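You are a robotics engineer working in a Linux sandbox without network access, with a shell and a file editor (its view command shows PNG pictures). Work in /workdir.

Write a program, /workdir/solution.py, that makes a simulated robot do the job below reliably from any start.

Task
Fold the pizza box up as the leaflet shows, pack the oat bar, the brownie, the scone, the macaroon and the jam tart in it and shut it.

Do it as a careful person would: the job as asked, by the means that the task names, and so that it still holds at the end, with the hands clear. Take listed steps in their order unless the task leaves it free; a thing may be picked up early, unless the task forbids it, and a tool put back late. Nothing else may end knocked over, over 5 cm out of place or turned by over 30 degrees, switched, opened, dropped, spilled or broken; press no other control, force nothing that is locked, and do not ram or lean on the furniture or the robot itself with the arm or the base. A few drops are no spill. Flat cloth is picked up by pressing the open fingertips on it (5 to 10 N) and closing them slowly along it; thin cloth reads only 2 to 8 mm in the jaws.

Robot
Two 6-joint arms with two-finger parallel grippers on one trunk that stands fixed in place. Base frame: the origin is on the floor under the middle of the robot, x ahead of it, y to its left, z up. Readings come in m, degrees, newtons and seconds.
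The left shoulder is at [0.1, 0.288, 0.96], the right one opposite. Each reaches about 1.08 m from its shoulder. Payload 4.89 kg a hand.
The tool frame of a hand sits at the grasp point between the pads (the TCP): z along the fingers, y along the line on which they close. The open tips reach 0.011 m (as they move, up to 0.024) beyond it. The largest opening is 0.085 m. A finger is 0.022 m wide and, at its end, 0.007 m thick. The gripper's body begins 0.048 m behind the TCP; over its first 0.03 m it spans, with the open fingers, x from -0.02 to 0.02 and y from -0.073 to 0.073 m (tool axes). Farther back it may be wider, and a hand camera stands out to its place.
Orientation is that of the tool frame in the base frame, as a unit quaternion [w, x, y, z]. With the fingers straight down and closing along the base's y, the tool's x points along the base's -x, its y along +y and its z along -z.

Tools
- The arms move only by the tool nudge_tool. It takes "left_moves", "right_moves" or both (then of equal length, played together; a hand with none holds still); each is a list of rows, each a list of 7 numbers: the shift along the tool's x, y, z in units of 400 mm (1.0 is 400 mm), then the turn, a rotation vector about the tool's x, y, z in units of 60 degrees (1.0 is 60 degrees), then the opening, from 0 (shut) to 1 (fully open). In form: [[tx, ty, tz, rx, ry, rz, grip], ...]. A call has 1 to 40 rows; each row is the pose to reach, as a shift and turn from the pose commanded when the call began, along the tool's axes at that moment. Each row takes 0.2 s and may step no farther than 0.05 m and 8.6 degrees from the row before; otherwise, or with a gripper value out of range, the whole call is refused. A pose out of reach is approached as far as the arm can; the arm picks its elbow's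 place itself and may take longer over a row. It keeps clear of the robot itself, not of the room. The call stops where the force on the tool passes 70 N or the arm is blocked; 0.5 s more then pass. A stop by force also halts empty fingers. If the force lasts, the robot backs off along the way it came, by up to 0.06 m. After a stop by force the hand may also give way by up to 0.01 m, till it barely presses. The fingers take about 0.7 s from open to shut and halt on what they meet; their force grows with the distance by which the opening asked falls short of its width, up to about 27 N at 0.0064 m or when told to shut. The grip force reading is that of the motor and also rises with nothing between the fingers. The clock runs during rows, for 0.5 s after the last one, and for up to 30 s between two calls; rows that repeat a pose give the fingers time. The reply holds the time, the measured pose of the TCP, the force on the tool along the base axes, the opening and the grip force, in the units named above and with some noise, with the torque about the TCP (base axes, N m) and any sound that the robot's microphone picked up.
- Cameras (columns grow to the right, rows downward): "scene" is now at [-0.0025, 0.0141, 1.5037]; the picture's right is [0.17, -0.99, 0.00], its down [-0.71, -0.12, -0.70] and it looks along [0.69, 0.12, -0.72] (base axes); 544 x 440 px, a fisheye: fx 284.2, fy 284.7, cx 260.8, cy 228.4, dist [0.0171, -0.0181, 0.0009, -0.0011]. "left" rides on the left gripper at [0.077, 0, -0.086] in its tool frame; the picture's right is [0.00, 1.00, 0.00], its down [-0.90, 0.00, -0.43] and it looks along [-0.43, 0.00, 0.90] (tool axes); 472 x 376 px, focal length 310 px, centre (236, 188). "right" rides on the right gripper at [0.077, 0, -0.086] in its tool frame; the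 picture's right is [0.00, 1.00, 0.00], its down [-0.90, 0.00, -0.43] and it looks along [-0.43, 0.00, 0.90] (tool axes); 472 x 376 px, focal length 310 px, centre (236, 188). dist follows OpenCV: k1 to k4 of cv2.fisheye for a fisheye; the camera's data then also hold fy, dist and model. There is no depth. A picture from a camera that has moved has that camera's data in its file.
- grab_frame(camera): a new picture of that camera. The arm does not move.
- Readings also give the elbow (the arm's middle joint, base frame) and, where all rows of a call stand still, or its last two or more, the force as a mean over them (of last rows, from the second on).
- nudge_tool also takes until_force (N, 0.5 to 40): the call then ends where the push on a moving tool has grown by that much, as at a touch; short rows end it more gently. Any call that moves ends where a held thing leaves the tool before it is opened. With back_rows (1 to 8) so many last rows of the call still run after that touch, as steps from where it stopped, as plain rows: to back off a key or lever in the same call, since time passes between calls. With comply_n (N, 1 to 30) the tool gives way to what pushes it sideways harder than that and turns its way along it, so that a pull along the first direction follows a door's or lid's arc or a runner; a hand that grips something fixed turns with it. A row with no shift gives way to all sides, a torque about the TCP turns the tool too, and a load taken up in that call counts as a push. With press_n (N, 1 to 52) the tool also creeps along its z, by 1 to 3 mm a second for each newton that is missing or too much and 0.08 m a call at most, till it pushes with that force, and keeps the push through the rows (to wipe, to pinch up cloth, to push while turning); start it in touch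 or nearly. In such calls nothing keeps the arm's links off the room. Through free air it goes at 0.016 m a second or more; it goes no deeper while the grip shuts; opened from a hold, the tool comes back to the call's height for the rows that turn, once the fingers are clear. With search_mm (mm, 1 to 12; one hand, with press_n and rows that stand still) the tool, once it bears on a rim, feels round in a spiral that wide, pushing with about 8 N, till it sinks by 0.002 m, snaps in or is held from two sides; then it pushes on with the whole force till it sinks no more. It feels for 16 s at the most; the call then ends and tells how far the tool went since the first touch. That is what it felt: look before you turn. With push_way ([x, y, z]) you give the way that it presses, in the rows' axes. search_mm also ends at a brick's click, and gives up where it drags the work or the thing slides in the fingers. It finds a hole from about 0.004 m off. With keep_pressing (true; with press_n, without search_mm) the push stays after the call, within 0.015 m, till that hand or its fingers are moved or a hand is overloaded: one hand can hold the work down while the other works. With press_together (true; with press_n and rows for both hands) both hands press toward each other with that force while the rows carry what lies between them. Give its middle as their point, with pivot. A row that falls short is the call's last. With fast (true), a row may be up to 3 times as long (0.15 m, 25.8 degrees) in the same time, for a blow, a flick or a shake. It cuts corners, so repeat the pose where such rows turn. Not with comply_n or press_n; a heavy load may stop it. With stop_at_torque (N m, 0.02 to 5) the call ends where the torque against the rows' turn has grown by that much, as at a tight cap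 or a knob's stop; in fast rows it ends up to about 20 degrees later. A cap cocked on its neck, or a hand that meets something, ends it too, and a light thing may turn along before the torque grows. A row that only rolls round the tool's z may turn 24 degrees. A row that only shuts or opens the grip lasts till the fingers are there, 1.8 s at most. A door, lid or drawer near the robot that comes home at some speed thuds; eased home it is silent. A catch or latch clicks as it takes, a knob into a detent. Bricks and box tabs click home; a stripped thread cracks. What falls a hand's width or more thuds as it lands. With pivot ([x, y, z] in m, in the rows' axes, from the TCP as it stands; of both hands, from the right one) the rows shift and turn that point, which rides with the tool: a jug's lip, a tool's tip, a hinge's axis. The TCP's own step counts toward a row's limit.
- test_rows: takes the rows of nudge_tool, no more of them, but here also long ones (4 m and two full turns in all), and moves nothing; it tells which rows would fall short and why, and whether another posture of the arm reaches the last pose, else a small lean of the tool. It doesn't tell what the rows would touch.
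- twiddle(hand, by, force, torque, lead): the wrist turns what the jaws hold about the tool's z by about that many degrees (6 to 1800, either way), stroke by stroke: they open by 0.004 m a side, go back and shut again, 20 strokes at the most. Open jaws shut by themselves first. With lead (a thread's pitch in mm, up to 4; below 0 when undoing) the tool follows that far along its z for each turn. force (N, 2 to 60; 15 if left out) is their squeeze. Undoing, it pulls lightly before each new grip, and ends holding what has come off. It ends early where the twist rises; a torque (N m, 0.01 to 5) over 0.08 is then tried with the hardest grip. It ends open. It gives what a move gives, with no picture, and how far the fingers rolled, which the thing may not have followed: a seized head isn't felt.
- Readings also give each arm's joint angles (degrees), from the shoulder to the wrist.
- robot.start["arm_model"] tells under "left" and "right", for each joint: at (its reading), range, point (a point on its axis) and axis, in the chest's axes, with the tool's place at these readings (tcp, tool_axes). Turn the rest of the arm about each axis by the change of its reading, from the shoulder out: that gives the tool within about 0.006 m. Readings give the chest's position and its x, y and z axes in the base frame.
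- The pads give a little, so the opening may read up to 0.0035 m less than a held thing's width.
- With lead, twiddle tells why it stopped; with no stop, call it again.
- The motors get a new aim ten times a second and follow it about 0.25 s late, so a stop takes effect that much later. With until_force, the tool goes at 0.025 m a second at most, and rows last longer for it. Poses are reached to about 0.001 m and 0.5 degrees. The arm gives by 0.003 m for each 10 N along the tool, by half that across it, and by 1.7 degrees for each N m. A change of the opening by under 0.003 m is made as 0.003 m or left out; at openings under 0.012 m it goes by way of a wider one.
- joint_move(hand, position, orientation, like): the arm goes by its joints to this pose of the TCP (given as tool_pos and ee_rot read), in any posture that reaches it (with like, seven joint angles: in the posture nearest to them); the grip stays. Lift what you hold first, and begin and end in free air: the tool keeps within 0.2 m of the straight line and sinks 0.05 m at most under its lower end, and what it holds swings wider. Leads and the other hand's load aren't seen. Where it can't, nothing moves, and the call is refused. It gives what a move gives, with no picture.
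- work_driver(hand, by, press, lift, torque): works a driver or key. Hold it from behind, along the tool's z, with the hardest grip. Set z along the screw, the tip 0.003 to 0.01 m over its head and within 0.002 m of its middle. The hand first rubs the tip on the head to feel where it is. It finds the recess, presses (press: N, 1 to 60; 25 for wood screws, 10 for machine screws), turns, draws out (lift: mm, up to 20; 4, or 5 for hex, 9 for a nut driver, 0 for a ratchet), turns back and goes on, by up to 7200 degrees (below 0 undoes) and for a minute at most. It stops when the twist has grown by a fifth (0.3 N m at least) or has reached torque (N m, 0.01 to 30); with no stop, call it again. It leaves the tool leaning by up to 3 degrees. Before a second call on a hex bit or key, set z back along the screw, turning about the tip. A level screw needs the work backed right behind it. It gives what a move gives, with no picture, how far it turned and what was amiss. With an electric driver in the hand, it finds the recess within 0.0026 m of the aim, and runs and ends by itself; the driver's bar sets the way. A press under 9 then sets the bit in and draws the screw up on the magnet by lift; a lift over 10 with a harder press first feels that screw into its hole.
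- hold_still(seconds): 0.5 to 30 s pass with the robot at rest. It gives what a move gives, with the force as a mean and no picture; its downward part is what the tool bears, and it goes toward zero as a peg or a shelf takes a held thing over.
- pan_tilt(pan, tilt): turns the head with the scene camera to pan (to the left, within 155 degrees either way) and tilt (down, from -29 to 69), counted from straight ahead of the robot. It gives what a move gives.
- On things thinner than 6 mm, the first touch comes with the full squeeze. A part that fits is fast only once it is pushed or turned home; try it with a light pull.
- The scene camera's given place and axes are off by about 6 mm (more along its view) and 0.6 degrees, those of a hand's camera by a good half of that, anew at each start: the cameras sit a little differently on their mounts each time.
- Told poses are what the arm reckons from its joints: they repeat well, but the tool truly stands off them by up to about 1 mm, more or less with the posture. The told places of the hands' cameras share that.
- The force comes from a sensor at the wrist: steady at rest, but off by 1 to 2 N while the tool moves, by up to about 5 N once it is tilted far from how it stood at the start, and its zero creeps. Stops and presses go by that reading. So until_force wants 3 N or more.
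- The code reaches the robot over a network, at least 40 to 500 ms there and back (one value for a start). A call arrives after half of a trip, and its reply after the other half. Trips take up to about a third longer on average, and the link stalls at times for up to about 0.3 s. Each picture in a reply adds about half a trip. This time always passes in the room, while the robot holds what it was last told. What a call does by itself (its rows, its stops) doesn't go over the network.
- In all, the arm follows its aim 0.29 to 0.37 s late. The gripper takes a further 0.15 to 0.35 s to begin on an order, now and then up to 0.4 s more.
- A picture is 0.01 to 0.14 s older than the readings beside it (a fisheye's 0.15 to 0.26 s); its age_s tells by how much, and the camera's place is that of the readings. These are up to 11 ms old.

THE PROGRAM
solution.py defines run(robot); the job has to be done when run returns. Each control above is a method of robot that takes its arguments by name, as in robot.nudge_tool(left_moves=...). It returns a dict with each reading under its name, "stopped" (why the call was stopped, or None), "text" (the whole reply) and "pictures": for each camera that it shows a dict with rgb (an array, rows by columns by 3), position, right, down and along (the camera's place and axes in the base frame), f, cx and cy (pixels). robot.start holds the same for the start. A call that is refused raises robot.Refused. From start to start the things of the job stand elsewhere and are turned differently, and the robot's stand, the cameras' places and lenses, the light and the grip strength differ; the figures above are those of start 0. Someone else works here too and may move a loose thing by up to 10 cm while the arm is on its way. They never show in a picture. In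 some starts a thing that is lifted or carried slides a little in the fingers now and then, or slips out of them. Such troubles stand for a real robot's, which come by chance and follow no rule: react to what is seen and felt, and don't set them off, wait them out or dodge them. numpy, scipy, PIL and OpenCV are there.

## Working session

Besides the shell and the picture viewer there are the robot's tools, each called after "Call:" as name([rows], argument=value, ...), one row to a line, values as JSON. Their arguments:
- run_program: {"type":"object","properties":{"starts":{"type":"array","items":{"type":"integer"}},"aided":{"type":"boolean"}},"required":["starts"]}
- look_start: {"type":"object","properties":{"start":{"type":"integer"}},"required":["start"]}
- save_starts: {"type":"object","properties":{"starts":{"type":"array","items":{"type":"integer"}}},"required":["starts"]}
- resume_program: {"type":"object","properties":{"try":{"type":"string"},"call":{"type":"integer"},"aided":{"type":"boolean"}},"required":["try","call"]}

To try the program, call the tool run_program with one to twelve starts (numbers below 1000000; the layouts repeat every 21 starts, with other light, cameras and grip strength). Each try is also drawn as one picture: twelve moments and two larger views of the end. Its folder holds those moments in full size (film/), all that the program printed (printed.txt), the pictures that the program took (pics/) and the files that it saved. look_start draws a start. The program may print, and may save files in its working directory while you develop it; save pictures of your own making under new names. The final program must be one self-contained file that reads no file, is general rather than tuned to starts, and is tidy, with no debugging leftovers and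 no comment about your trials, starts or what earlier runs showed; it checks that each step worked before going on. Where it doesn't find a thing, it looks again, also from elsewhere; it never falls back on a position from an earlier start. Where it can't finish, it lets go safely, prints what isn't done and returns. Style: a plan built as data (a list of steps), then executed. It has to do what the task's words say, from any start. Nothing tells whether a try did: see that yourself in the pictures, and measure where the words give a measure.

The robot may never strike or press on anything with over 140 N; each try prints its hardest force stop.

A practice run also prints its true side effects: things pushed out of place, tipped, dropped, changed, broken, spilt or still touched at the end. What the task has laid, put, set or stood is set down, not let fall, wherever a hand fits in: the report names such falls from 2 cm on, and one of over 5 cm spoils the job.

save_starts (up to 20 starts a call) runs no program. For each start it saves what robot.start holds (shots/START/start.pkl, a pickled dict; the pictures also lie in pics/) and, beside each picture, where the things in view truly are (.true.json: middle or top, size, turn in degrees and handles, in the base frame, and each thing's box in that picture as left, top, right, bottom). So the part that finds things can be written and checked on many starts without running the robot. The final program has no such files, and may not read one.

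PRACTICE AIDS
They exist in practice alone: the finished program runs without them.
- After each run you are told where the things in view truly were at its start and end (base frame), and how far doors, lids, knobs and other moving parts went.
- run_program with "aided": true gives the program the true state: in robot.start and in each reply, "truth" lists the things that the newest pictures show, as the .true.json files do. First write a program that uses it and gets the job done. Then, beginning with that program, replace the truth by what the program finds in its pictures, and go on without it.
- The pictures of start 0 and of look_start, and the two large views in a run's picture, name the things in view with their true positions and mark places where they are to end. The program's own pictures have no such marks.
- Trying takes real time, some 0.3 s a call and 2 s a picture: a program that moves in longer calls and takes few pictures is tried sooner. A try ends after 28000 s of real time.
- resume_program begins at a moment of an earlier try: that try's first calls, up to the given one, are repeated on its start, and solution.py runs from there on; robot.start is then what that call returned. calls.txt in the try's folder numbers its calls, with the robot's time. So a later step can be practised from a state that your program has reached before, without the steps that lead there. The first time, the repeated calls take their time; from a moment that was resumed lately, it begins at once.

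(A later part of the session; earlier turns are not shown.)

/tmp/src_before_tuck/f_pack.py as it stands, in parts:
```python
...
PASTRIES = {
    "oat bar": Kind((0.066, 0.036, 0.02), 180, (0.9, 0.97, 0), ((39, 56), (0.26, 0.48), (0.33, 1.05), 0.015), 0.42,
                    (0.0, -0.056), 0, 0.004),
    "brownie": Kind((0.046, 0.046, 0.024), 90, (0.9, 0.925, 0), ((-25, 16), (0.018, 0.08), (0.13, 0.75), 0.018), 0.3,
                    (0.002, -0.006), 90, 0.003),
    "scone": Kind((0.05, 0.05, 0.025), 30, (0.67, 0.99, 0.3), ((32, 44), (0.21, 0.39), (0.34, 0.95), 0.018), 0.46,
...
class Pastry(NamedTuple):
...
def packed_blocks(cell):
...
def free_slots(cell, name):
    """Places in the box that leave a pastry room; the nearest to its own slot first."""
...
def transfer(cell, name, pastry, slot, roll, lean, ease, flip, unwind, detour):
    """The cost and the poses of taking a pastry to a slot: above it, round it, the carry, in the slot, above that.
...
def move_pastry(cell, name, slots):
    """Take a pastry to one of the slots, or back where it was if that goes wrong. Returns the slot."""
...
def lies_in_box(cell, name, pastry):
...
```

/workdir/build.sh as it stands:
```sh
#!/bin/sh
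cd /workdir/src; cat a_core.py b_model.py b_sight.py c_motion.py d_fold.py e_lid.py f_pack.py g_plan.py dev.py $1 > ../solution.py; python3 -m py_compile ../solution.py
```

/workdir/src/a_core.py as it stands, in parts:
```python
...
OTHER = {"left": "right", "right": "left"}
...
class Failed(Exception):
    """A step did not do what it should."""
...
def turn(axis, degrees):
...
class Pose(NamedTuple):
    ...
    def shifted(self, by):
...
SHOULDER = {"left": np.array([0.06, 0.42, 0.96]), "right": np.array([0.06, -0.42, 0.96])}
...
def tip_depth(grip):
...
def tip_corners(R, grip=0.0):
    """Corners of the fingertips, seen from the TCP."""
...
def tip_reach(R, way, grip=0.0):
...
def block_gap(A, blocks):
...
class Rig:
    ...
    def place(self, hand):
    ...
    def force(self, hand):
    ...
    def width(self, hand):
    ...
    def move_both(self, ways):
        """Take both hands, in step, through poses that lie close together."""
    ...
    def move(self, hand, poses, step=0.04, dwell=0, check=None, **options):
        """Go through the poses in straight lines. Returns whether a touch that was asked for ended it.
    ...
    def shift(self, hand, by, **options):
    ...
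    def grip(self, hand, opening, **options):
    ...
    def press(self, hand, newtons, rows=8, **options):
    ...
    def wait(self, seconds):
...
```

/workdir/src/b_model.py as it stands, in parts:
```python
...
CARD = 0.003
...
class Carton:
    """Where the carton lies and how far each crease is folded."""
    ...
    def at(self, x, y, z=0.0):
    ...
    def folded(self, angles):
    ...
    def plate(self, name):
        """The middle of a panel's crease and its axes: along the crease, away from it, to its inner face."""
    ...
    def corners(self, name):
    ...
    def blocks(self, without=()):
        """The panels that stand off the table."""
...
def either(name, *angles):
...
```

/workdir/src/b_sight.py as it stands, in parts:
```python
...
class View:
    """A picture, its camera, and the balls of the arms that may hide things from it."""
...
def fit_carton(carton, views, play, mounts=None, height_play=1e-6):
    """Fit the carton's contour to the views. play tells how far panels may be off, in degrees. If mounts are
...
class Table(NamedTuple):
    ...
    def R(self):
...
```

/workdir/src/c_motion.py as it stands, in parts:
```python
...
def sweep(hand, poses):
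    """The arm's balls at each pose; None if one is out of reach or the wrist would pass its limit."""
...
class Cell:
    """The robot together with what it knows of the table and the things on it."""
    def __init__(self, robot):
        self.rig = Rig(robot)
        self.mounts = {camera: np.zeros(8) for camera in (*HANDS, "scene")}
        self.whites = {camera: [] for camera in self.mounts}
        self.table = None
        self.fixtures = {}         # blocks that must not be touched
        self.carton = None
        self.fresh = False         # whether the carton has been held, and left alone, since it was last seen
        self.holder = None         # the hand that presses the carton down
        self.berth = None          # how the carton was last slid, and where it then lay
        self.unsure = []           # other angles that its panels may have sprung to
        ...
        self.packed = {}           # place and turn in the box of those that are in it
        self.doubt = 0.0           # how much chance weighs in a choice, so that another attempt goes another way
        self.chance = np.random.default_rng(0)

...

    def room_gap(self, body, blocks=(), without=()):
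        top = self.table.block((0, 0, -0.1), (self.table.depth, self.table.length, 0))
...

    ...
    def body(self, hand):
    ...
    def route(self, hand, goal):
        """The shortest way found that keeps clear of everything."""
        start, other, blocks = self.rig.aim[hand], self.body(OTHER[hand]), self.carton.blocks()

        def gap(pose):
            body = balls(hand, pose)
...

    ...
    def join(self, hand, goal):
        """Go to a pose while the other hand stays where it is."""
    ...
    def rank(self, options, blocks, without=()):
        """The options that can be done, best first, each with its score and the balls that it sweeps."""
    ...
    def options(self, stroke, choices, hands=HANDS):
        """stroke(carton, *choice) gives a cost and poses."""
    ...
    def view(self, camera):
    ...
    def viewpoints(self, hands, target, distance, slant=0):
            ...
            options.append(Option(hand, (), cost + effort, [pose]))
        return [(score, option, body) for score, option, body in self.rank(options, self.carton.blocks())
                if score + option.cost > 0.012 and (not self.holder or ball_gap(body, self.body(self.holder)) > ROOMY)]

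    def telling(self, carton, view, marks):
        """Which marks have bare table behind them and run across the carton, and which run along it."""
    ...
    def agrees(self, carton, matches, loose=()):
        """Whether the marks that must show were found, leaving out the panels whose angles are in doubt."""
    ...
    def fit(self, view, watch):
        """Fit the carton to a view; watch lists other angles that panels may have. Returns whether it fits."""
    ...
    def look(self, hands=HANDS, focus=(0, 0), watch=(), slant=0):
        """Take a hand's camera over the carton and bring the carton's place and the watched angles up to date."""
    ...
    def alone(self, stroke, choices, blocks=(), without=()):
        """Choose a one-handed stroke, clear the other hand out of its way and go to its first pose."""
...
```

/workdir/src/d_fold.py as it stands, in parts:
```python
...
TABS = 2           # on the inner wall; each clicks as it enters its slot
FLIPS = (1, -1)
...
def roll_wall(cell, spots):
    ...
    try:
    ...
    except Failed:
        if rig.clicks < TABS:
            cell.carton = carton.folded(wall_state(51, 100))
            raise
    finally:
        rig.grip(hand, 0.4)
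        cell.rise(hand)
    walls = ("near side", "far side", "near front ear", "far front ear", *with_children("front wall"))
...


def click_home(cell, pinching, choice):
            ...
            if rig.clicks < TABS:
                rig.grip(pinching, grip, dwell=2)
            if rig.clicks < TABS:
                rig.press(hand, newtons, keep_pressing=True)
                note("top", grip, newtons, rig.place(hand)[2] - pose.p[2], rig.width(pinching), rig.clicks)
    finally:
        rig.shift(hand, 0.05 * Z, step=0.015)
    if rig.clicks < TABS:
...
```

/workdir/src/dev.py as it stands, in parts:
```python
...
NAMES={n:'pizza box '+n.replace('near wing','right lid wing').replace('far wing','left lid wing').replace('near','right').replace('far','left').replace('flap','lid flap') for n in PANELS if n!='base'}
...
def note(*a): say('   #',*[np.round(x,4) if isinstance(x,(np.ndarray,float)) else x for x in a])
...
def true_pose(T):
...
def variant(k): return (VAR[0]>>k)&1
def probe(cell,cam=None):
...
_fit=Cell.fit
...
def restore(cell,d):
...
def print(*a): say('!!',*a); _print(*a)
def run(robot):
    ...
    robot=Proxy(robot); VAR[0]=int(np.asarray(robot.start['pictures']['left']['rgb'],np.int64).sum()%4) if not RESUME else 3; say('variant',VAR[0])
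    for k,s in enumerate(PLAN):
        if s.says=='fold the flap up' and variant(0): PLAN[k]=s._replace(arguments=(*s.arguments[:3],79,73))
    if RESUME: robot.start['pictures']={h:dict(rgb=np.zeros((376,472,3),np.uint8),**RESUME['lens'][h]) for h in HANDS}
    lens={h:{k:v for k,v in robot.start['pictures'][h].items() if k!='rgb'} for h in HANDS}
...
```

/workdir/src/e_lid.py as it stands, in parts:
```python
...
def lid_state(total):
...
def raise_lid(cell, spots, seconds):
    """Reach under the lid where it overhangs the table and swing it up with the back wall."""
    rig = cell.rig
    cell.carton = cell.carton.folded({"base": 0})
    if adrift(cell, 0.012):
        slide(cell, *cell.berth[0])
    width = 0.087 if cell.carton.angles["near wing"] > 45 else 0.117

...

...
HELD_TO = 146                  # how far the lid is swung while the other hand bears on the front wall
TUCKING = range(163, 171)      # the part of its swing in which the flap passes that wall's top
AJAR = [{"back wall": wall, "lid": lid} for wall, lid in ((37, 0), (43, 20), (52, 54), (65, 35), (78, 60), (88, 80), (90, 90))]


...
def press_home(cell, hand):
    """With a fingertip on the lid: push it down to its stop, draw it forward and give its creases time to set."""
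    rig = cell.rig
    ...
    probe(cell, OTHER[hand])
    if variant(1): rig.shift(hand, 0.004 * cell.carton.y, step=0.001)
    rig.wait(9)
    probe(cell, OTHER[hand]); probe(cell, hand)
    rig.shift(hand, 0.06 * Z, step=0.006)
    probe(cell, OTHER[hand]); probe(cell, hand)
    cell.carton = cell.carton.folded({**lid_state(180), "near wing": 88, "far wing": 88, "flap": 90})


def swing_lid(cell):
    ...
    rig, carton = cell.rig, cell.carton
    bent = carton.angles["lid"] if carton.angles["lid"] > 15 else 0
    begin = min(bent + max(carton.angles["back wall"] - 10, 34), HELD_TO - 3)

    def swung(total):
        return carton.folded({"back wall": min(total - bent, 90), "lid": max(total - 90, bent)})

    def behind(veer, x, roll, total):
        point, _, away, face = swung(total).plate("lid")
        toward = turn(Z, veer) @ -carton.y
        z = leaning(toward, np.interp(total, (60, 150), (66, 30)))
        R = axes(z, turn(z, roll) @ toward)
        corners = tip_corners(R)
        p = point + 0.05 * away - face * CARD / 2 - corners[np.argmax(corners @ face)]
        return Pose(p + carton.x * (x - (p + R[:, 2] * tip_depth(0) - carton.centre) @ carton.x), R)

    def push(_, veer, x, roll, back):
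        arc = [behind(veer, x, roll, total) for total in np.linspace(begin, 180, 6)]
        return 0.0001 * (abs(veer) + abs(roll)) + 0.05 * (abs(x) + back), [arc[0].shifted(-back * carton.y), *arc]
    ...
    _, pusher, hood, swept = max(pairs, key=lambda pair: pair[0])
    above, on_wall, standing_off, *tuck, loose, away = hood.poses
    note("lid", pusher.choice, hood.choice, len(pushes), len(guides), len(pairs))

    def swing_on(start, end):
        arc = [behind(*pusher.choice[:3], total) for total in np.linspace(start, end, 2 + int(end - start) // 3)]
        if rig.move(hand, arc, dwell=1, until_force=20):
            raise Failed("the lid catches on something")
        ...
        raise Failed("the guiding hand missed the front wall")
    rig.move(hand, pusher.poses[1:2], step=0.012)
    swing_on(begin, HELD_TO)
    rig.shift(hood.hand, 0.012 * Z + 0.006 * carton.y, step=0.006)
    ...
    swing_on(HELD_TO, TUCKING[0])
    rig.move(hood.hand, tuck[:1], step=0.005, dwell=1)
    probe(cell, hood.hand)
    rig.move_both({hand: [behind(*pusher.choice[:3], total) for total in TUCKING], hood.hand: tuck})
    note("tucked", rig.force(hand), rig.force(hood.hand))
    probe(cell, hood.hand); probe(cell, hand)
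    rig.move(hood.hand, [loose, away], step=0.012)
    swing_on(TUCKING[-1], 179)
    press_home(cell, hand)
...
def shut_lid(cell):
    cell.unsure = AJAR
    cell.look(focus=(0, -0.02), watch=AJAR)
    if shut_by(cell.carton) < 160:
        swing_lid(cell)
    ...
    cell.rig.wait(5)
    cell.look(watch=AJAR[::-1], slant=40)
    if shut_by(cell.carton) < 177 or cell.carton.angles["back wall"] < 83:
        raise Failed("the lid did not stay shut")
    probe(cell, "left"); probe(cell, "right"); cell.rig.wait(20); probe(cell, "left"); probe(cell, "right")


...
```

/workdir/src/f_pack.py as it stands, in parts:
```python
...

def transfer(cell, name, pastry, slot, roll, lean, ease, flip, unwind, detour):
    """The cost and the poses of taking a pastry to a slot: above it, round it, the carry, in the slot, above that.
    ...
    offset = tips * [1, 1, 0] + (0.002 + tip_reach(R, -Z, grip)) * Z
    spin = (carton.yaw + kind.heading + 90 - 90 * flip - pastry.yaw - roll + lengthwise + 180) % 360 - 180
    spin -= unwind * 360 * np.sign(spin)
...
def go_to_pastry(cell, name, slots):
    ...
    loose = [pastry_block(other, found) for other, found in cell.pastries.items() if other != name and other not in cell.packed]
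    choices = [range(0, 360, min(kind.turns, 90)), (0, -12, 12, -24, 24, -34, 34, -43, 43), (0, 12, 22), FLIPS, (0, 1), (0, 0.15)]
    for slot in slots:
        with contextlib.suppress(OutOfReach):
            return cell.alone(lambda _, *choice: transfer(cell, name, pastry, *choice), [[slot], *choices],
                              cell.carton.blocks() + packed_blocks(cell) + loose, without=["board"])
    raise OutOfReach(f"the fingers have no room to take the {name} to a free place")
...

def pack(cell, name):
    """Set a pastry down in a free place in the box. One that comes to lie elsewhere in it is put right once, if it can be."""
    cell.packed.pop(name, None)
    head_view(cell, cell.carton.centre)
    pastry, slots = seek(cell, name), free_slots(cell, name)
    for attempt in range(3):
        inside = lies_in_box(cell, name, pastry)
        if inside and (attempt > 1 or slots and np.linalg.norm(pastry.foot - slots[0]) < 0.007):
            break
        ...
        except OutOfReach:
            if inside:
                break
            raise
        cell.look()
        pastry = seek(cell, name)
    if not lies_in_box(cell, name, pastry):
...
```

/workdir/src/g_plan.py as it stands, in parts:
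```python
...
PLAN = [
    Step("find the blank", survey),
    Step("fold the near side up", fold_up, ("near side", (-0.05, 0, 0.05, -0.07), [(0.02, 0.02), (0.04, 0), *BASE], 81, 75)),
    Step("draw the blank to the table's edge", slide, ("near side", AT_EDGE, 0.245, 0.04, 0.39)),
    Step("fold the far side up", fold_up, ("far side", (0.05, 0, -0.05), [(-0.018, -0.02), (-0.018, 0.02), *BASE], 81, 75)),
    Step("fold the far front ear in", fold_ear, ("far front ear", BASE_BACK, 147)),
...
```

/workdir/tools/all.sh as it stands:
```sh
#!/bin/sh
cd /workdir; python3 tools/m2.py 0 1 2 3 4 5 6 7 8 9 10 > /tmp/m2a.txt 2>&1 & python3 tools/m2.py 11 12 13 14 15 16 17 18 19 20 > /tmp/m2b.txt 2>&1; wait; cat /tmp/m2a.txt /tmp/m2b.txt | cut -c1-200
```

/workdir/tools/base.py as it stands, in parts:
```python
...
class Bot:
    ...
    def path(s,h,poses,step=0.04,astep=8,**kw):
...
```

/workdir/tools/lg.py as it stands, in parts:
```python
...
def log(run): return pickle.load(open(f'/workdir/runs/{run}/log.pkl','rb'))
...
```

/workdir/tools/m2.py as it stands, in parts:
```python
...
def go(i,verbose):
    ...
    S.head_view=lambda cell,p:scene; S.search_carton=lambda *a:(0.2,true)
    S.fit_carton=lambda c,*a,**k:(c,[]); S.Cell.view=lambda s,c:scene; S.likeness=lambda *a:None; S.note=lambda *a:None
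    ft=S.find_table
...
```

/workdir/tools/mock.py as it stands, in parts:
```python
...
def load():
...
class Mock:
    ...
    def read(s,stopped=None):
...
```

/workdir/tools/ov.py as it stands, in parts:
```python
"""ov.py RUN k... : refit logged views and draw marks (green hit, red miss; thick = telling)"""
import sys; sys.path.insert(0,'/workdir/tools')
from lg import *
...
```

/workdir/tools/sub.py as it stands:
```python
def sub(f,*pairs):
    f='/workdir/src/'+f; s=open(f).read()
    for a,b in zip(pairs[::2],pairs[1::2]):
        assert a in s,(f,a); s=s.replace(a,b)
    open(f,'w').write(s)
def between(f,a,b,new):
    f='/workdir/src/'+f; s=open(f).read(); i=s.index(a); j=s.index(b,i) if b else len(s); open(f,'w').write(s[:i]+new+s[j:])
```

```bash
cd /workdir && cat > /tmp/e1.py <<'E'
import sys; sys.path.insert(0,'/workdir/tools')
from sub import *
sub('e_lid.py',
'''TUCKING = range(163, 171)      # the part of its swing in which the flap passes that wall's top
''','''TUCKING = range(163, 171)      # the part of its swing in which the flap passes that wall's top
TUCKED = 174                   # how far it goes on before the flap is let go
''',
'''    """With a fingertip on the lid: push it down to its stop, draw it forward and give its creases time to set."""''',
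'''    """With a fingertip on the lid: push it down to its stop and give its creases time to set."""''',
'''    if variant(1): rig.shift(hand, 0.004 * cell.carton.y, step=0.001)
''','',
'''    probe(cell, OTHER[hand]); probe(cell, hand)
    rig.shift(hand, 0.06 * Z, step=0.006)
    probe(cell, OTHER[hand]); probe(cell, hand)
''','''    rig.shift(hand, 0.06 * Z, step=0.006)
    probe(cell, hand)
''',
'''        point, _, away, face = swung(total).plate("lid")
        toward = turn(Z, veer) @ -carton.y
''','''        """Near the crease at first, which keeps the back wall up; farther out before the box is let go, which takes less force."""
        point, _, away, face = swung(total).plate("lid")
        toward = turn(Z, veer) @ -carton.y
''',
'''        corners = tip_corners(R)
        p = point + 0.05 * away - face * CARD / 2 - corners[np.argmax(corners @ face)]
        return Pose(p + carton.x * (x - (p + R[:, 2] * tip_depth(0) - carton.centre) @ carton.x), R)
''','''        tips, out = R[:, 2] * tip_depth(0), np.interp(total, (HELD_TO - 18, HELD_TO), (0.045, 0.09))
        return Pose(point + out * away + x * carton.x - face * (CARD / 2 + tip_reach(R, face) - tips @ face) - tips, R)
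''',
'''        arc = [behind(veer, x, roll, total) for total in np.linspace(begin, 180, 6)]''',
'''        arc = [behind(veer, x, roll, total) for total in (*np.linspace(begin, HELD_TO, 5), TUCKING[0], 180)]''',
'''    rig.move_both({hand: [behind(*pusher.choice[:3], total) for total in TUCKING], hood.hand: tuck})
''','''    arc = [behind(*pusher.choice[:3], total) for total in range(TUCKING[0], TUCKED + 1)]
    rig.move_both({hand: arc, hood.hand: tuck + tuck[-1:] * (len(arc) - len(tuck))})
''',
'''    swing_on(TUCKING[-1], 179)''','''    swing_on(TUCKED, 180)''',
'''    probe(cell, "left"); probe(cell, "right"); cell.rig.wait(20); probe(cell, "left"); probe(cell, "right")
''','')
sub('d_fold.py',
'''            if rig.clicks < TABS:
                rig.grip(pinching, grip, dwell=2)
            if rig.clicks < TABS:
                rig.press(hand, newtons, keep_pressing=True)
                note("top", grip, newtons, rig.place(hand)[2] - pose.p[2], rig.width(pinching), rig.clicks)
''','''            rig.grip(pinching, grip, dwell=2)
            if grip and rig.clicks >= TABS:
                break
            rig.press(hand, newtons, keep_pressing=True)
            note("top", grip, newtons, rig.place(hand)[2] - pose.p[2], rig.width(pinching), rig.clicks)
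''')
sub('c_motion.py','''        self.doubt = 0.0 ''','''        self.vacated = []          # the places from which those were taken
        self.doubt = 0.0 ''')
sub('f_pack.py',
'''roll, lean, ease, flip, unwind, detour):''','''facing, roll, lean, ease, unwind, detour):''',
'''kind.heading + 90 - 90 * flip - pastry.yaw''','''kind.heading + facing - pastry.yaw''',
'''    choices = [range(0, 360, min(kind.turns, 90)), (0, -12, 12, -24, 24, -34, 34, -43, 43), (0, 12, 22), FLIPS, (0, 1), (0, 0.15)]
    for slot in slots:
        with contextlib.suppress(OutOfReach):
            return cell.alone(lambda _, *choice: transfer(cell, name, pastry, *choice), [[slot], *choices],
''','''    choices = [range(0, 360, min(kind.turns, 90)), (0, -12, 12, -24, 24, -34, 34, -43, 43), (0, 12, 22), (0, 1), (0, 0.15)]
    for slot, facing in itertools.product(slots, range(0, 180, max(kind.turns, 45))):
        with contextlib.suppress(OutOfReach):
            return cell.alone(lambda _, *choice: transfer(cell, name, pastry, *choice), [[slot], (facing, facing + 180), *choices],
''',
'''def pack(cell, name):
    """Set a pastry down in a free place in the box. One that comes to lie elsewhere in it is put right once, if it can be."""
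''','''def stretch(place):
    return min(np.linalg.norm(place - shoulder) for shoulder in SHOULDER.values())


def pack(cell, name):
    """Set a pastry down in a free place in the box, by way of a nearer place on the board if it lies too far for that.
    One that comes to lie elsewhere in the box is put right once, if it can be."""
''',
'''    for attempt in range(3):
        inside = lies_in_box(cell, name, pastry)
''','''    source = pastry.foot
    for attempt in range(3):
        inside = lies_in_box(cell, name, pastry)
''',
'''            if inside:
                break
            raise
        cell.look()''','''            if inside:
                break
            nearer = [place for place in cell.vacated if stretch(place) < stretch(pastry.foot) - 0.03]
            move_pastry(cell, name, sorted(nearer, key=stretch))
        cell.look()''',
'''    carton = cell.carton
    cell.packed[name] = (''','''    carton = cell.carton
    if source[2] > cell.top + CARD + 0.002:
        cell.vacated.append(source)
    cell.packed[name] = (''')
sub('dev.py','''    for k,s in enumerate(PLAN):
        if s.says=='fold the flap up' and variant(0): PLAN[k]=s._replace(arguments=(*s.arguments[:3],79,73))
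''','')
E
python3 /tmp/e1.py && ./build.sh && cat > /tmp/d3.py <<'E'
import sys; sys.path.insert(0,'/workdir/tools')
from mock import *
import pickle,itertools,collections
S=load(); run,pre,name=sys.argv[1:4]; i=int(run.split('start')[1])
d=[v for k,v in pickle.load(open(f'/workdir/runs/{run}/snaps.pkl','rb')).items() if k.startswith(pre)][0]
r=Mock(i%21); cell=S.Cell(r); S.restore(cell,d); X,Y,Z=np.eye(3); cell.packed.pop(name,None)
kind,pastry=S.PASTRIES[name],cell.pastries[name]
if len(sys.argv)>4: pastry=S.Pastry(np.array(eval(sys.argv[4])),0.)
slots=S.free_slots(cell,name); print([np.round([(s-cell.carton.centre)@cell.carton.x,(s-cell.carton.centre)@cell.carton.y],3) for s in slots])
if len(sys.argv)>5: slots=[np.array(eval(sys.argv[5]))]
choices = [range(0, 360, min(kind.turns, 90)), (0, -12, 12, -24, 24, -34, 34, -43, 43), (0, 12, 22), (0, 1), (0, 0.15)]
for slot,f in itertools.product(slots[:2],range(0,180,max(kind.turns,45))):
  res=[]
  for o in cell.options(lambda _,*c:S.transfer(cell,name,pastry,*c),[[slot],(f,f+180),*choices]):
    b=S.sweep(o.hand,o.poses)
    if b:
        g={k:min(S.block_gap(x,[f]) for x in b) for k,f in cell.fixtures.items() if k!='board'}
        bl=cell.carton.blocks(); g['carton']=min(S.block_gap(x,bl) for x in b); bl=S.packed_blocks(cell); g['packed']=min(S.block_gap(x,bl) for x in b)
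        k=min(g,key=g.get); res.append((round(g[k],4),k,o.hand,o.choice[1:]))
  print(f,len(res),sorted(res)[::-1][:2])
E
python3 /tmp/d3.py 054_start213 'pack the scone' brownie; python3 /tmp/d3.py 054_start213 'pack the jam' 'jam tart';
```

```text
[array([ 0.002, -0.006]), array([-0.016,  0.003]), array([0.011, 0.012]), array([ 0.023, -0.006]), array([-0.007,  0.021])]
0 420 [(-0.0013, 'carton', 'right', (180, 180, 12, 22, 0, 0.15)), (-0.0013, 'carton', 'right', (180, 180, 12, 22, 0, 0))]
90 450 [(-0.0018, 'packed', 'right', (270, 180, 12, 22, 0, 0.15)), (-0.0018, 'packed', 'right', (270, 180, 12, 22, 0, 0))]
0 432 [(-0.0013, 'carton', 'right', (180, 180, 12, 22, 0, 0.15)), (-0.0013, 'carton', 'right', (180, 180, 12, 22, 0, 0))]
90 463 [(-0.0013, 'carton', 'right', (270, 180, 12, 22, 0, 0.15)), (-0.0013, 'carton', 'right', (270, 180, 12, 22, 0, 0))]
[array([-0.03 ,  0.054]), array([0.003, 0.   ])]
0 298 [(-0.003, 'packed', 'right', (180, 330, -43, 22, 0, 0.15)), (-0.003, 'packed', 'right', (180, 330, -43, 22, 0, 0))]
45 261 [(-0.0027, 'carton', 'right', (225, 240, 43, 22, 0, 0.15)), (-0.0027, 'carton', 'right', (225, 240, 43, 22, 0, 0))]
90 245 [(-0.0125, 'carton', 'right', (270, 240, 34, 22, 0, 0.15)), (-0.0125, 'carton', 'right', (270, 240, 34, 22, 0, 0))]
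135 166 [(-0.0008, 'carton', 'right', (135, 60, -24, 22, 0, 0.15)), (-0.0008, 'carton', 'right', (135, 60, -24, 22, 0, 0))]
0 210 [(-0.0079, 'packed', 'right', (180, 330, -43, 22, 0, 0.15)), (-0.0079, 'packed', 'right', (180, 330, -43, 22, 0, 0))]
45 255 [(-0.0013, 'packed', 'right', (225, 60, -24, 22, 1, 0.15)), (-0.0013, 'packed', 'right', (225, 60, -24, 22, 1, 0))]
90 238 [(0.0026, 'packed', 'right', (270, 240, 34, 22, 0, 0.15)), (0.0026, 'packed', 'right', (270, 240, 34, 22, 0, 0))]
135 162 [(0.0015, 'packed', 'right', (135, 240, 34, 12, 0, 0.15)), (0.0015, 'packed', 'right', (135, 240, 34, 12, 0, 0))]
```

```bash
cd /workdir && cat tools/lg.py; cat src/b_sight.py | sed -n '1,215p'
```

```text
import sys,pickle,numpy as np
sys.path.insert(0,'/workdir/tools')
from mock import load
S=load()
def log(run): return pickle.load(open(f'/workdir/runs/{run}/log.pkl','rb'))
_init=S.View.__init__
S.View.__init__=lambda s,n,p,a,m:_init(s,n,p,a,np.r_[m,0,0][:8])


# ---------------------------------------------------------------- pictures

class View:
    """A picture, its camera, and the balls of the arms that may hide things from it."""

    def __init__(self, name, picture, arms, mount):
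        self.name, self.lens, self.arms = name, picture, arms
        self.shape = np.array(picture["rgb"].shape[:2])
        self.white = None
        self.mount(mount)

    def rgb(self):
        return cv2.GaussianBlur(np.asarray(self.lens["rgb"], np.float32), (0, 0), 0.6)

    def palest(self):
        rgb = self.rgb[::4, ::4].reshape(-1, 3)
        return np.median(rgb[rgb[:, 2] >= np.percentile(rgb[:, 2], 90)], 0)

    def shades(self):
        return np.dstack([tint(self.rgb) / 0.09, np.log(self.rgb[..., 1] + 8) / 0.4])

    def looks(self):
        """Hue and the log of colourfulness, which glare leaves alone, the log of brightness, and the grain."""
        r, g, b = cv2.split((cv2.GaussianBlur(self.rgb, (0, 0), 0.8) + 4) / (np.float32(self.white) + 4))
        blue = np.log(self.rgb[..., 2] + 4)
        grain = cv2.GaussianBlur(np.minimum(np.abs(blue - cv2.GaussianBlur(blue, (0, 0), 2.5)), 0.08), (0, 0), 2)
        return np.dstack([np.degrees(np.arctan2(g - b, r - g)), np.log(np.hypot(g - b, r - g) + 1e-4), np.log(g), grain])

    def mount(self, error):
        """Correct the camera's told place by a shift and a turn in its own axes, and by its arm's level offset."""
        told = np.stack([self.lens[key] for key in ("right", "down", "along")], 1)
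        self.place = self.lens["position"] + told @ error[:3] + (*error[6:], 0)
        self.R = told @ cv2.Rodrigues(np.array(error[3:6]))[0]

    def pixels(self, points):
        seen, lens = (points - self.place) @ self.R, self.lens
        if lens.get("model") == "fisheye":
            aside = np.hypot(seen[..., 0], seen[..., 1]) + 1e-9
            angle = np.arctan2(aside, seen[..., 2])
            scale = angle * np.polyval([*lens["dist"][::-1], 1], angle ** 2) / aside
        else:
            scale = 1 / np.maximum(seen[..., 2], 1e-3)
        return seen[..., :2] * scale[..., None] * [lens["f"], lens.get("fy", lens["f"])] + [lens["cx"], lens["cy"]]

    def at(self, pixels, layers=None):
        flat = pixels.reshape(len(pixels), -1, 2).astype(np.float32)
        layers = self.rgb if layers is None else layers
        return cv2.remap(layers, flat, None, cv2.INTER_LINEAR).reshape(pixels.shape[:-1] + layers.shape[2:])

    def sees(self, points):
        pixels = self.pixels(points)
        inside = ((pixels > 3) & (pixels < self.shape[::-1] - 4)).all(-1)
        return inside & in_sight(self.place, self.R[:, 2], points, self.arms)


def in_sight(eye, along, points, arms):
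    """Whether points lie ahead of an eye with no ball of the arms in between."""
    rays = (points - eye).astype(np.float32)
    length = np.linalg.norm(rays, axis=-1)
    rays /= length[..., None]
    free = rays @ along > 0.55
    for *centre, radius in arms:
        to = centre - eye
        if to @ to > (radius + 0.02) ** 2:
            ahead = rays @ to
            free &= (ahead < math.sqrt(to @ to - (radius * 1.1) ** 2)) | (ahead > length)
    return free


def grid(centre, x, half, pitch):
    """Points of a level raster: rows run along x, columns to its left."""
    rows, columns = (np.arange(-round(h / pitch), round(h / pitch) + 1) * pitch for h in half)
    return centre + rows[:, None, None] * x + columns[None, :, None] * cross(Z, x)


def tint(rgb):
    """How much more red than green and green than blue a colour has, whatever its brightness."""
    return -np.diff(np.log(rgb + 8), axis=-1)


def stencil(polygons, shape):
    mask = np.zeros(shape, np.uint8)
    for polygon in polygons:
        cv2.fillConvexPoly(mask, cv2.convexHull(np.round(np.clip(polygon, -3e3, 3e3) * 16).astype(np.int32)), 1, shift=4)
    return mask


def grown(mask, cells):
    size = 2 * abs(cells) + 1
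    change = cv2.dilate if cells > 0 else cv2.erode
    return change(mask.astype(np.uint8), cv2.getStructuringElement(cv2.MORPH_ELLIPSE, (size, size))) > 0


def shadows(carton, eye):
    """Each panel as it covers the table when seen from the eye."""
    return [eye + (c - eye) * ((carton.centre[2] - eye[2]) / (c[:, 2:] - eye[2])) for c in map(carton.corners, PANELS)]


def covered(carton, eye, points):
    """The cells of a raster that the carton covers."""
    steps = np.stack([points[0, 1] - points[0, 0], points[1, 0] - points[0, 0]], 1)
    return stencil([(c - points[0, 0]) @ steps / (steps[:, 0] @ steps[:, 0]) for c in shadows(carton, eye)], points.shape[:2])


# ---------------------------------------------------------------- finding the carton

def search_carton(view, guess, reach, turns):
    """The place within reach of a guess where the carton's outline covers card and has none around it, with a score."""
    pitch = 0.005
    points = grid(guess.centre, X, (reach + 0.43, reach + 0.43), pitch)
    rgb, seen = view.at(view.pixels(points)), view.sees(points)
    brightness = np.percentile(rgb[seen][:, 1], 85) if seen.any() else 1.0
    card = (np.clip((rgb[..., 1] - rgb[..., 2]) / brightness, 0, 0.3) - 0.13) * seen
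    patch, best = grid(guess.centre, X, (0.43, 0.43), pitch), (-1.0, guess)
    for yaw in guess.yaw + turns:
        inside = covered(guess.placed(guess.centre, yaw), view.place, patch) > 0
        ring = grown(inside, 6) & ~inside
        weights = inside / inside.sum() - ring / ring.sum()
        scores = cv2.matchTemplate(card.astype(np.float32), weights.astype(np.float32), cv2.TM_CCORR)
        row, column = np.unravel_index(scores.argmax(), scores.shape)
        if scores[row, column] > best[0]:
            best = (scores[row, column], guess.placed(points[row + len(patch) // 2, column + len(patch) // 2], yaw))
    return best


def outline_marks():
    """Points along the panels' edges, except at the tabs: panel, place (along, away) and the edge's direction."""
    marks = []
    for k, panel in enumerate(PANELS.values()):
        corners = np.array(panel.outline)
        for a, b in zip(corners, np.roll(corners, -1, 0)):
            length = np.linalg.norm(b - a)
            count = int(length / 0.006)
            marks += [(k, *(a + (b - a) * t / count), *(b - a) / length) for t in range(1, count)]
    return np.array([mark for mark in marks if mark[0] != list(PANELS).index("inner wall") or not 0.032 < abs(mark[1]) < 0.07])


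MARKS = outline_marks()


def marks_of(marks, names):
    """Which marks lie on these panels or on those that hang from them."""
    return np.isin(marks[:, 0], [list(PANELS).index(n) for name in names for n in with_children(name)])


def mark_places(carton, marks):
    """Each mark's place, the direction of its edge and the normal of its panel."""
    point, along, away, face = np.array([carton.plate(name) for name in PANELS])[marks[:, 0].astype(int)].transpose(1, 0, 2)
    return point + marks[:, 1:2] * along + marks[:, 2:3] * away, marks[:, 3:4] * along + marks[:, 4:5] * away, face


def contour(carton, view):
    """The marks on the carton's contour in a view, which face of the card shows there, and the contour's normals."""
    faces = [[carton.corners(name) + s * CARD / 2 * carton.plate(name)[3] for s in (-1, 1)] for name in PANELS]
    mask = stencil([2 * view.pixels(np.vstack(both)) for both in faces], 2 * view.shape)
    points, edge, face = mark_places(carton, MARKS)
    pixels = view.pixels(points)
    normals = (view.pixels(points + 0.001 * edge) - pixels) @ [[0, 1], [-1, 0]]
    normals /= np.linalg.norm(normals, axis=1)[:, None] + 1e-9
    thickness = view.pixels(points + CARD / 2 * face) - pixels
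    found = []
    for normal in (normals, -normals):
        side = np.sign((thickness * normal).sum(1))
        probes = (pixels + side[:, None] * thickness)[:, None] + normal[:, None] * np.array([-4, 1.2, 3, 6])[:, None]
        filled = cv2.remap(mask, 2 * probes.astype(np.float32), None, cv2.INTER_NEAREST)
        found.append(np.c_[MARKS, side, normal][(filled == [1, 0, 0, 0]).all(1) & view.sees(points)])
    return np.vstack(found)


def contour_pixels(carton, view, marks):
    points, _, face = mark_places(carton, marks)
    return view.pixels(points + marks[:, 5:6] * face * CARD / 2)


def card_edges(view, pixels, normals, reach):
    """How far along each normal the card gives way to the table; nan where it doesn't."""
    steps = np.arange(-reach - 2.5, reach + 3, 0.5)
    rgb = view.at(pixels[:, None] + steps[:, None] * normals[:, None])
    brown = rgb[..., 0] - rgb[..., 2]
    hue = tint(rgb).sum(-1)
    inner, outer = np.s_[:, :-10], np.s_[:, 10:]
    likely = (hue[inner] - hue[outer] > 0.25) & (rgb[..., 2][outer] > 1.15 * rgb[..., 2][inner])
    fall = (brown[:, 3:-7] - brown[:, 7:-3]) / (np.maximum(brown[inner], 0) + 10)
    best = (fall * likely * (1 - 0.3 * np.abs(steps[5:-5]) / reach)).argmax(1)
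    rows = np.arange(len(pixels))
    window = brown[rows[:, None], best[:, None] + np.arange(11)]
    share = np.clip((window - window[:, -1:]) / np.maximum(window[:, :1] - window[:, -1:], 1), 0, 1)
    return np.where(likely[rows, best] & (fall[rows, best] > 0.15), steps[best] + 0.5 * share.sum(1) - 0.25, np.nan)


def fit_carton(carton, views, play, mounts=None, height_play=1e-6):
    """Fit the carton's contour to the views. play tells how far panels may be off, in degrees. If mounts are
    given, they are fitted too. Returns the carton and, for each view, the marks it should show and which it does."""
    names, cameras = list(play), sorted({view.name for view in views}) if mounts else []
    spread = [0.02, 0.02, height_play, 3.0, *play.values()]
    for camera in cameras:
        spread += [0.006] * 3 + [0.008] * 3 + [1e-6] * 2 if camera == "scene" else [0.003] * 3 + [0.005] * 3 + [0.0012] * 2
    spread = np.array(spread)

    def model(state):
        values = state * spread
        for view in views if mounts else ():
            mounts[view.name] = values[4 + len(names):].reshape(-1, 8)[cameras.index(view.name)]
            view.mount(mounts[view.name])
        bent = {name: carton.angles[name] + change for name, change in zip(names, values[4:])}
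        return Carton(carton.centre + values[:3], carton.yaw + values[3], {**carton.angles, **bent})

    state = np.zeros(len(spread))
    for reach in (28, 16, 10, 6, 4, 3):
        now, matches = model(state), []
```

```bash
cd /workdir && cat > /tmp/g1.py <<'E'
import sys; sys.path.insert(0,'/workdir/tools')
from lg import *
from mock import Mock
import re
for s in (212,214,220,222,223,224,225,226,227,228,229):
    run=f'054_start{s}'; L=log(run)
    d=pickle.load(open(f'/workdir/runs/{run}/snaps.pkl','rb'))['shut the lid']
    cell=S.Cell(Mock(s%21)); S.restore(cell,d)
    tr=open(f'/workdir/runs/{run}/trace.txt').read().splitlines()
    ts=[float(tr[k-1].split()[1]) for k,l in enumerate(tr) if '# swung 163' in l]
    for t in ts[:2]:
        k=min(k for k,e in enumerate(L) if e['t']>t); e=L[k]
        v=S.View(e['camera'],e['picture'],e['arms'],e['mount']); c=S.Carton(*e['carton']).folded(S.lid_state(163))
        f,m=S.fit_carton(c,[v],{n:3.0 for n,a in c.angles.items() if a}|{'lid':7.0,'back wall':3.0})
        tp=S.true_pose(e['truth']); a,b=cell.telling(f,v,m[0][1]); h=m[0][2]
        loc=lambda d:np.round([d@c.x[:2]*1000,d@c.y[:2]*1000],1)
        T=e['truth']; fw=T.get('pizza box front wall')
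        print(s,k,cell.agrees(f,m,['back wall']),'fit',loc((f.centre-c.centre)[:2]),round(f.yaw-c.yaw,1),'true fw',fw and loc(np.array(fw['pivot'][:2])-c.at(0,0.0965)[:2]),'hits',h[a].sum(),a.sum(),h[b].sum(),b.sum())
E
python3 /tmp/g1.py
```

```text
212 90 True fit [0.1 1.1] -0.4 true fw [0.5 1. ] hits 58 58 17 17
212 109 True fit [0.5 3. ] -0.2 true fw [0.5 2.9] hits 57 58 18 27
214 82 True fit [ 0.3 -0.2] -0.3 true fw [0.2 0.1] hits 58 58 17 17
214 101 True fit [-0.3  4.4] -0.3 true fw [-0.4  5.4] hits 52 58 20 20
220 81 True fit [ 0.5 -0.8] -0.1 true fw [ 0.5 -0.9] hits 58 58 17 17
220 100 True fit [0.8 0.8] 0.0 true fw [1.1 1.3] hits 58 58 15 20
222 85 True fit [ 1.2 -0.2] -0.2 true fw [1.5 0.4] hits 58 58 16 17
223 92 True fit [1.  0.2] -0.2 true fw [0.7 0.6] hits 58 58 17 18
223 111 True fit [0.3 0.8] -0.1 true fw [-0.1  2. ] hits 58 58 17 25
224 87 False fit [-0.4 -0. ] 0.0 true fw [-0.8 34.3] hits 0 58 1 3
224 109 True fit [-0.1  7.9] 0.6 true fw [-0.   9.2] hits 57 60 5 5
225 87 True fit [-0. -1.] -0.2 true fw [-0.2 -0.8] hits 58 58 16 23
225 106 True fit [-0.5  2.3] -0.5 true fw [0.3 2.5] hits 57 58 16 22
226 88 True fit [-1.7 15.5] 0.0 true fw [-1.4 15.3] hits 58 62 13 16
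226 116 True fit [-0.8  8. ] -1.5 true fw [2.  6.9] hits 58 58 16 30
227 82 True fit [0.1 0.7] -0.4 true fw [-0.2  1.6] hits 58 58 19 19
227 101 True fit [-0.1 -0.2] -0.4 true fw [-0.6 -0.3] hits 57 58 16 28
228 82 True fit [ 0.9 -0.4] -0.2 true fw [ 0.9 -0.4] hits 58 58 17 17
228 101 True fit [ 0.3 -0.6] -0.0 true fw [ 0.1 -0.1] hits 58 58 17 18
229 82 True fit [ 1.5 -0.2] -0.1 true fw [0.9 1.3] hits 58 58 18 18
229 101 True fit [0.8 1.2] -0.2 true fw [1.  2.6] hits 58 58 15 21
```

```bash
cd /workdir && cat > /tmp/e2.py <<'E'
import sys; sys.path.insert(0,'/workdir/tools')
from sub import *
sub('e_lid.py',
'''AJAR = [{"back wall": wall, "lid": lid} for wall, lid in ((37, 0), (43, 20), (52, 54), (65, 35), (78, 60), (88, 80), (90, 90))]
''','''AJAR = [{"back wall": wall, "lid": lid} for wall, lid in ((51, 50), (47, 30), (76, 58), (86, 76), (88, 92))]
''',
'''    bent = carton.angles["lid"] if carton.angles["lid"] > 15 else 0
    begin = min(bent + max(carton.angles["back wall"] - 10, 34), HELD_TO - 3)

    def swung(total):
        return carton.folded({"back wall": min(total - bent, 90), "lid": max(total - 90, bent)})
''','''    begin = 34 if carton.angles["lid"] < 15 else 60

    def swung(total):
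        return carton.folded(lid_state(total))
''',
'''(HELD_TO - 18, HELD_TO), (0.045, 0.09))''','''(HELD_TO - 3, HELD_TO), (0.045, 0.09))''',
'''(*np.linspace(begin, HELD_TO, 5), TUCKING[0], 180)]''','''(*np.linspace(begin, HELD_TO - 3, 5), HELD_TO, TUCKING[0], 180)]''',
'''    above, on_wall, standing_off, *tuck, loose, away = hood.poses
''','''    above, on_wall, standing_off, *tucking = hood.poses
''',
'''until_force=20):''','''until_force=15):''',
'''    rig.move(hand, pusher.poses[1:2], step=0.012)
''','''    cell.unsure = AJAR
    rig.move(hand, pusher.poses[1:2], step=0.012)
''',
'''    rig.move(hood.hand, tuck[:1], step=0.005, dwell=1)
''','''    cell.carton = swung(TUCKING[0])
    if not cell.fit(cell.view(hood.hand), [lid_state(TUCKING[0] - 8)]) or np.linalg.norm(cell.carton.centre - carton.centre) > 0.018:
        raise Failed("the box has slid away under the lid")
    *tuck, loose, away = (pose.shifted(cell.carton.centre - carton.centre) for pose in tucking)
    rig.move(hood.hand, tuck[:1], step=0.005, dwell=1)
''',
'''    cell.unsure = AJAR
    cell.look(focus=(0, -0.02), watch=AJAR)
    if shut_by''','''    cell.look(focus=(0, -0.02), watch=cell.unsure or either("back wall", 37, 30, 44))
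    cell.unsure = []
    if shut_by''',
'''    rig = cell.rig
    rig.press(hand, 12)
''','''    rig, cell.unsure = cell.rig, AJAR
    rig.press(hand, 12)
''',
'''watch=AJAR[::-1], slant=40)''','''watch=AJAR, slant=40)''')
sub('c_motion.py',
'''    def room_gap(self, body''','''    def carton_blocks(self):
        return [block for angles in [{}, *self.unsure] for block in self.carton.folded(angles).blocks()]

    def room_gap(self, body''',
'''self.body(OTHER[hand]), self.carton.blocks()

        def gap''','''self.body(OTHER[hand]), self.carton_blocks()

        def gap''',
'''in self.rank(options, self.carton.blocks())
                if score''','''in self.rank(options, self.carton_blocks())
                if score''')
E
python3 /tmp/e2.py && ./build.sh && cat > /tmp/g2.py <<'E'
import sys; sys.path.insert(0,'/workdir/tools')
from lg import *
from mock import Mock
for s in (212,214,220,222,223,224,225,226,227,228,229):
    run=f'054_start{s}'; L=log(run)
    d=pickle.load(open(f'/workdir/runs/{run}/snaps.pkl','rb'))['shut the lid']
    cell=S.Cell(Mock(s%21)); S.restore(cell,d); cur={}; out=[]
    for k,e in enumerate(L):
        cur.update({n:e['truth'][t]['now'] for n,t in S.NAMES.items() if t in e['truth']})
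        if e['step'].startswith('shut') and 'watch' in e and e['camera']!='scene' and cur['lid']>5 and k<125:
            v=S.View(e['camera'],e['picture'],e['arms'],e['mount']); c=S.Carton(*e['carton'])
            tp=S.true_pose(e['truth'])
            res=[]
            for start in (S.AJAR[0],S.AJAR[-1]):
                cell.carton=c.folded(start); ok=S._fit(cell,v,S.AJAR)
                res.append(f"{'' if ok else 'BAD'}{cell.carton.angles['back wall']:.0f}/{cell.carton.angles['lid']:.0f}")
            out.append(f"{k}: true {cur['back wall']:.0f}/{cur['lid']:.0f} -> {' '.join(res)}")
    print(s,' | '.join(out))
E
python3 /tmp/g2.py
```

```text
212 102: true 85/70 -> 84/70 84/70 | 104: true 85/51 -> 46/55 46/55 | 105: true 50/51 -> 53/48 53/48 | 121: true 88/94 -> 89/89 89/93
214 94: true 84/52 -> 51/51 51/51 | 96: true 84/52 -> 50/52 50/52 | 97: true 51/52 -> 58/44 58/44 | 113: true 88/94 -> 89/90 89/93
220 93: true 78/51 -> 53/47 53/47 | 95: true 78/51 -> 49/51 49/51 | 96: true 50/51 -> 52/49 52/49 | 112: true 88/94 -> 60/57 88/93
222 97: true 87/91 -> 86/33 87/91
223 104: true 78/51 -> 53/50 53/50 | 106: true 52/51 -> 46/58 46/58 | 107: true 52/51 -> 58/46 58/46 | 123: true 87/91 -> 89/90 89/93
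224 99: true 59/41 -> 58/42 58/42 | 101: true 48/36 -> 42/43 42/43 | 102: true 48/36 -> 40/43 40/43 | 104: true 46/35 -> 42/41 42/41 | 105: true 46/35 -> 43/40 43/40 | 121: true 78/53 -> 56/54 56/54 | 123: true 60/57 -> 60/57 70/106 | 124: true 57/53 -> 95/82 95/82
225 99: true 79/52 -> 52/51 52/51 | 101: true 79/52 -> 50/52 50/52 | 102: true 51/52 -> 58/45 58/45 | 118: true 88/94 -> 90/88 90/93
226 100: true 76/51 -> 52/50 52/50 | 102: true 26/80 -> 51/51 51/51 | 103: true 1/95 -> 93/84 93/84 | 108: true -0/46 -> 23/18 23/18 | 109: true -0/46 -> 23/18 23/18 | 111: true 6/46 -> 39/41 98/79 | 112: true 6/45 -> 20/32 20/32
227 94: true 77/50 -> 51/49 51/49 | 96: true 77/50 -> 44/57 44/57 | 97: true 50/50 -> 50/50 50/50 | 113: true 87/91 -> 88/90 88/93
228 94: true 78/49 -> 51/47 51/47 | 96: true 78/49 -> 49/50 49/50 | 97: true 50/49 -> 42/58 42/58 | 113: true 87/91 -> 87/91 87/92
229 94: true 78/51 -> 52/49 52/49 | 96: true 78/51 -> 43/59 43/59 | 97: true 50/51 -> 55/47 55/47 | 113: true 88/94 -> 51/50 88/93
```

```bash
cd /workdir && python3 - <<'E'
import sys; sys.path.insert(0,'/workdir/tools')
from sub import *
sub('e_lid.py','''cell.carton.angles["back wall"] < 83:''','''abs(cell.carton.angles["back wall"] - 88) > 5:''')
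E
./build.sh; sed -i "s/S.note=lambda \*a:None/S.note=(lambda *a:print(*a) if a[0]=='lid' else None)/" tools/m2.py; time FROM='shut the lid' sh tools/all.sh | cut -c1-90 | paste - -
```

```text
lid (-35, -0.04, 30, 0.04) (0, 24, 0, 1) 56 45 2520	0 ok sim 75 calls 44 cpu 35 looks 3 weakest [(53, 38), (51, 112), (88, 121)]
lid (-35, -0.04, 30, 0.04) (0, 24, 0, 1) 74 45 3330	1 ok sim 75 calls 44 cpu 46 looks 3 weakest [(30, 34), (51, 115), (86, 123)]
lid (-35, -0.04, 30, 0.04) (0, 24, 0, 1) 56 45 2520	2 ok sim 73 calls 44 cpu 35 looks 3 weakest [(53, 36), (50, 61), (88, 124)]
lid (0, 0, -30, 0.04) (0, 24, 15, 1) 38 19 722	3 ok sim 76 calls 42 cpu 11 looks 3 weakest [(4, 18), (41, 117), (99, 75)]
lid (-35, -0.04, 30, 0.04) (0, 24, 0, 1) 71 45 3195	4 ok sim 75 calls 44 cpu 46 looks 3 weakest [(30, 38), (51, 108), (88, 119)]
lid (-35, -0.04, 30, 0.04) (0, 24, 0, 1) 60 45 2700	5 ok sim 73 calls 44 cpu 36 looks 3 weakest [(53, 35), (51, 61), (88, 120)]
lid (-35, -0.04, 30, 0.04) (0, 24, 0, 1) 25 45 1125	6 ok sim 72 calls 44 cpu 11 looks 3 weakest [(53, 36), (50, 61), (85, 124)]
lid (-35, -0.04, 30, 0.04) (0, 24, 0, 1) 67 45 3015	7 ok sim 75 calls 44 cpu 42 looks 3 weakest [(30, 33), (51, 119), (89, 125)]
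lid (-35, -0.04, 30, 0.04) (0, 24, 0, 1) 66 45 2970	8 ok sim 76 calls 44 cpu 40 looks 3 weakest [(30, 35), (51, 114), (89, 125)]
lid (-35, -0.04, 30, 0.04) (0, 24, 0, 1) 62 45 2790	9 ok sim 75 calls 44 cpu 14 looks 3 weakest [(30, 35), (51, 114), (89, 92)]
lid (-35, -0.04, 30, 0.04) (0, 24, 0, 1) 56 45 2520	10 ok sim 75 calls 44 cpu 11 looks 3 weakest [(30, 32), (53, 114), (88, 98)]
lid (-35, -0.04, 30, 0.04) (0, 24, 0, 1) 65 40 2600	11 ok sim 75 calls 44 cpu 36 looks 3 weakest [(30, 32), (47, 113), (86, 123)]
lid (-35, -0.04, 30, 0.04) (0, 24, 0, 1) 48 45 2160	12 ok sim 74 calls 44 cpu 33 looks 3 weakest [(30, 32), (49, 60), (90, 93)]
lid (-35, -0.04, 30, 0.04) (0, 24, 0, 1) 57 45 2565	13 ok sim 75 calls 44 cpu 37 looks 3 weakest [(30, 35), (51, 109), (88, 125)]
lid (0, 0, 30, 0.04) (-0.045, 24, 0, 1) 27 22 594	14 ok sim 75 calls 42 cpu 10 looks 3 weakest [(5, 14), (61, 108), (85, 81)]
lid (-35, -0.04, 30, 0.04) (0, 24, 0, 1) 73 45 3285	15 ok sim 73 calls 44 cpu 44 looks 3 weakest [(30, 36), (51, 61), (91, 108)]
lid (0, 0, -30, 0.04) (0, 24, 15, 1) 34 19 646	16 ok sim 79 calls 44 cpu 13 looks 3 weakest [(4, 16), (54, 119), (101, 75)]
lid (-35, -0.04, 30, 0.04) (0, 24, 0, 1) 62 45 2790	17 ok sim 73 calls 44 cpu 36 looks 3 weakest [(30, 38), (51, 61), (90, 101)]
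lid (-35, -0.04, 30, 0.04) (0, 24, 0, 1) 56 45 2520	18 ok sim 74 calls 44 cpu 34 looks 3 weakest [(30, 36), (51, 61), (90, 114)]
lid (-35, -0.04, 30, 0.04) (0, 24, 0, 1) 73 45 3285	19 ok sim 76 calls 44 cpu 45 looks 3 weakest [(30, 38), (51, 108), (87, 124)]
lid (0, 0, -30, 0.04) (0, 24, 15, 1) 37 19 703	20 ok sim 77 calls 42 cpu 13 looks 3 weakest [(4, 12), (51, 119), (99, 74)]
real	5m27.312s
user	9m13.326s
sys	1m24.671s
```

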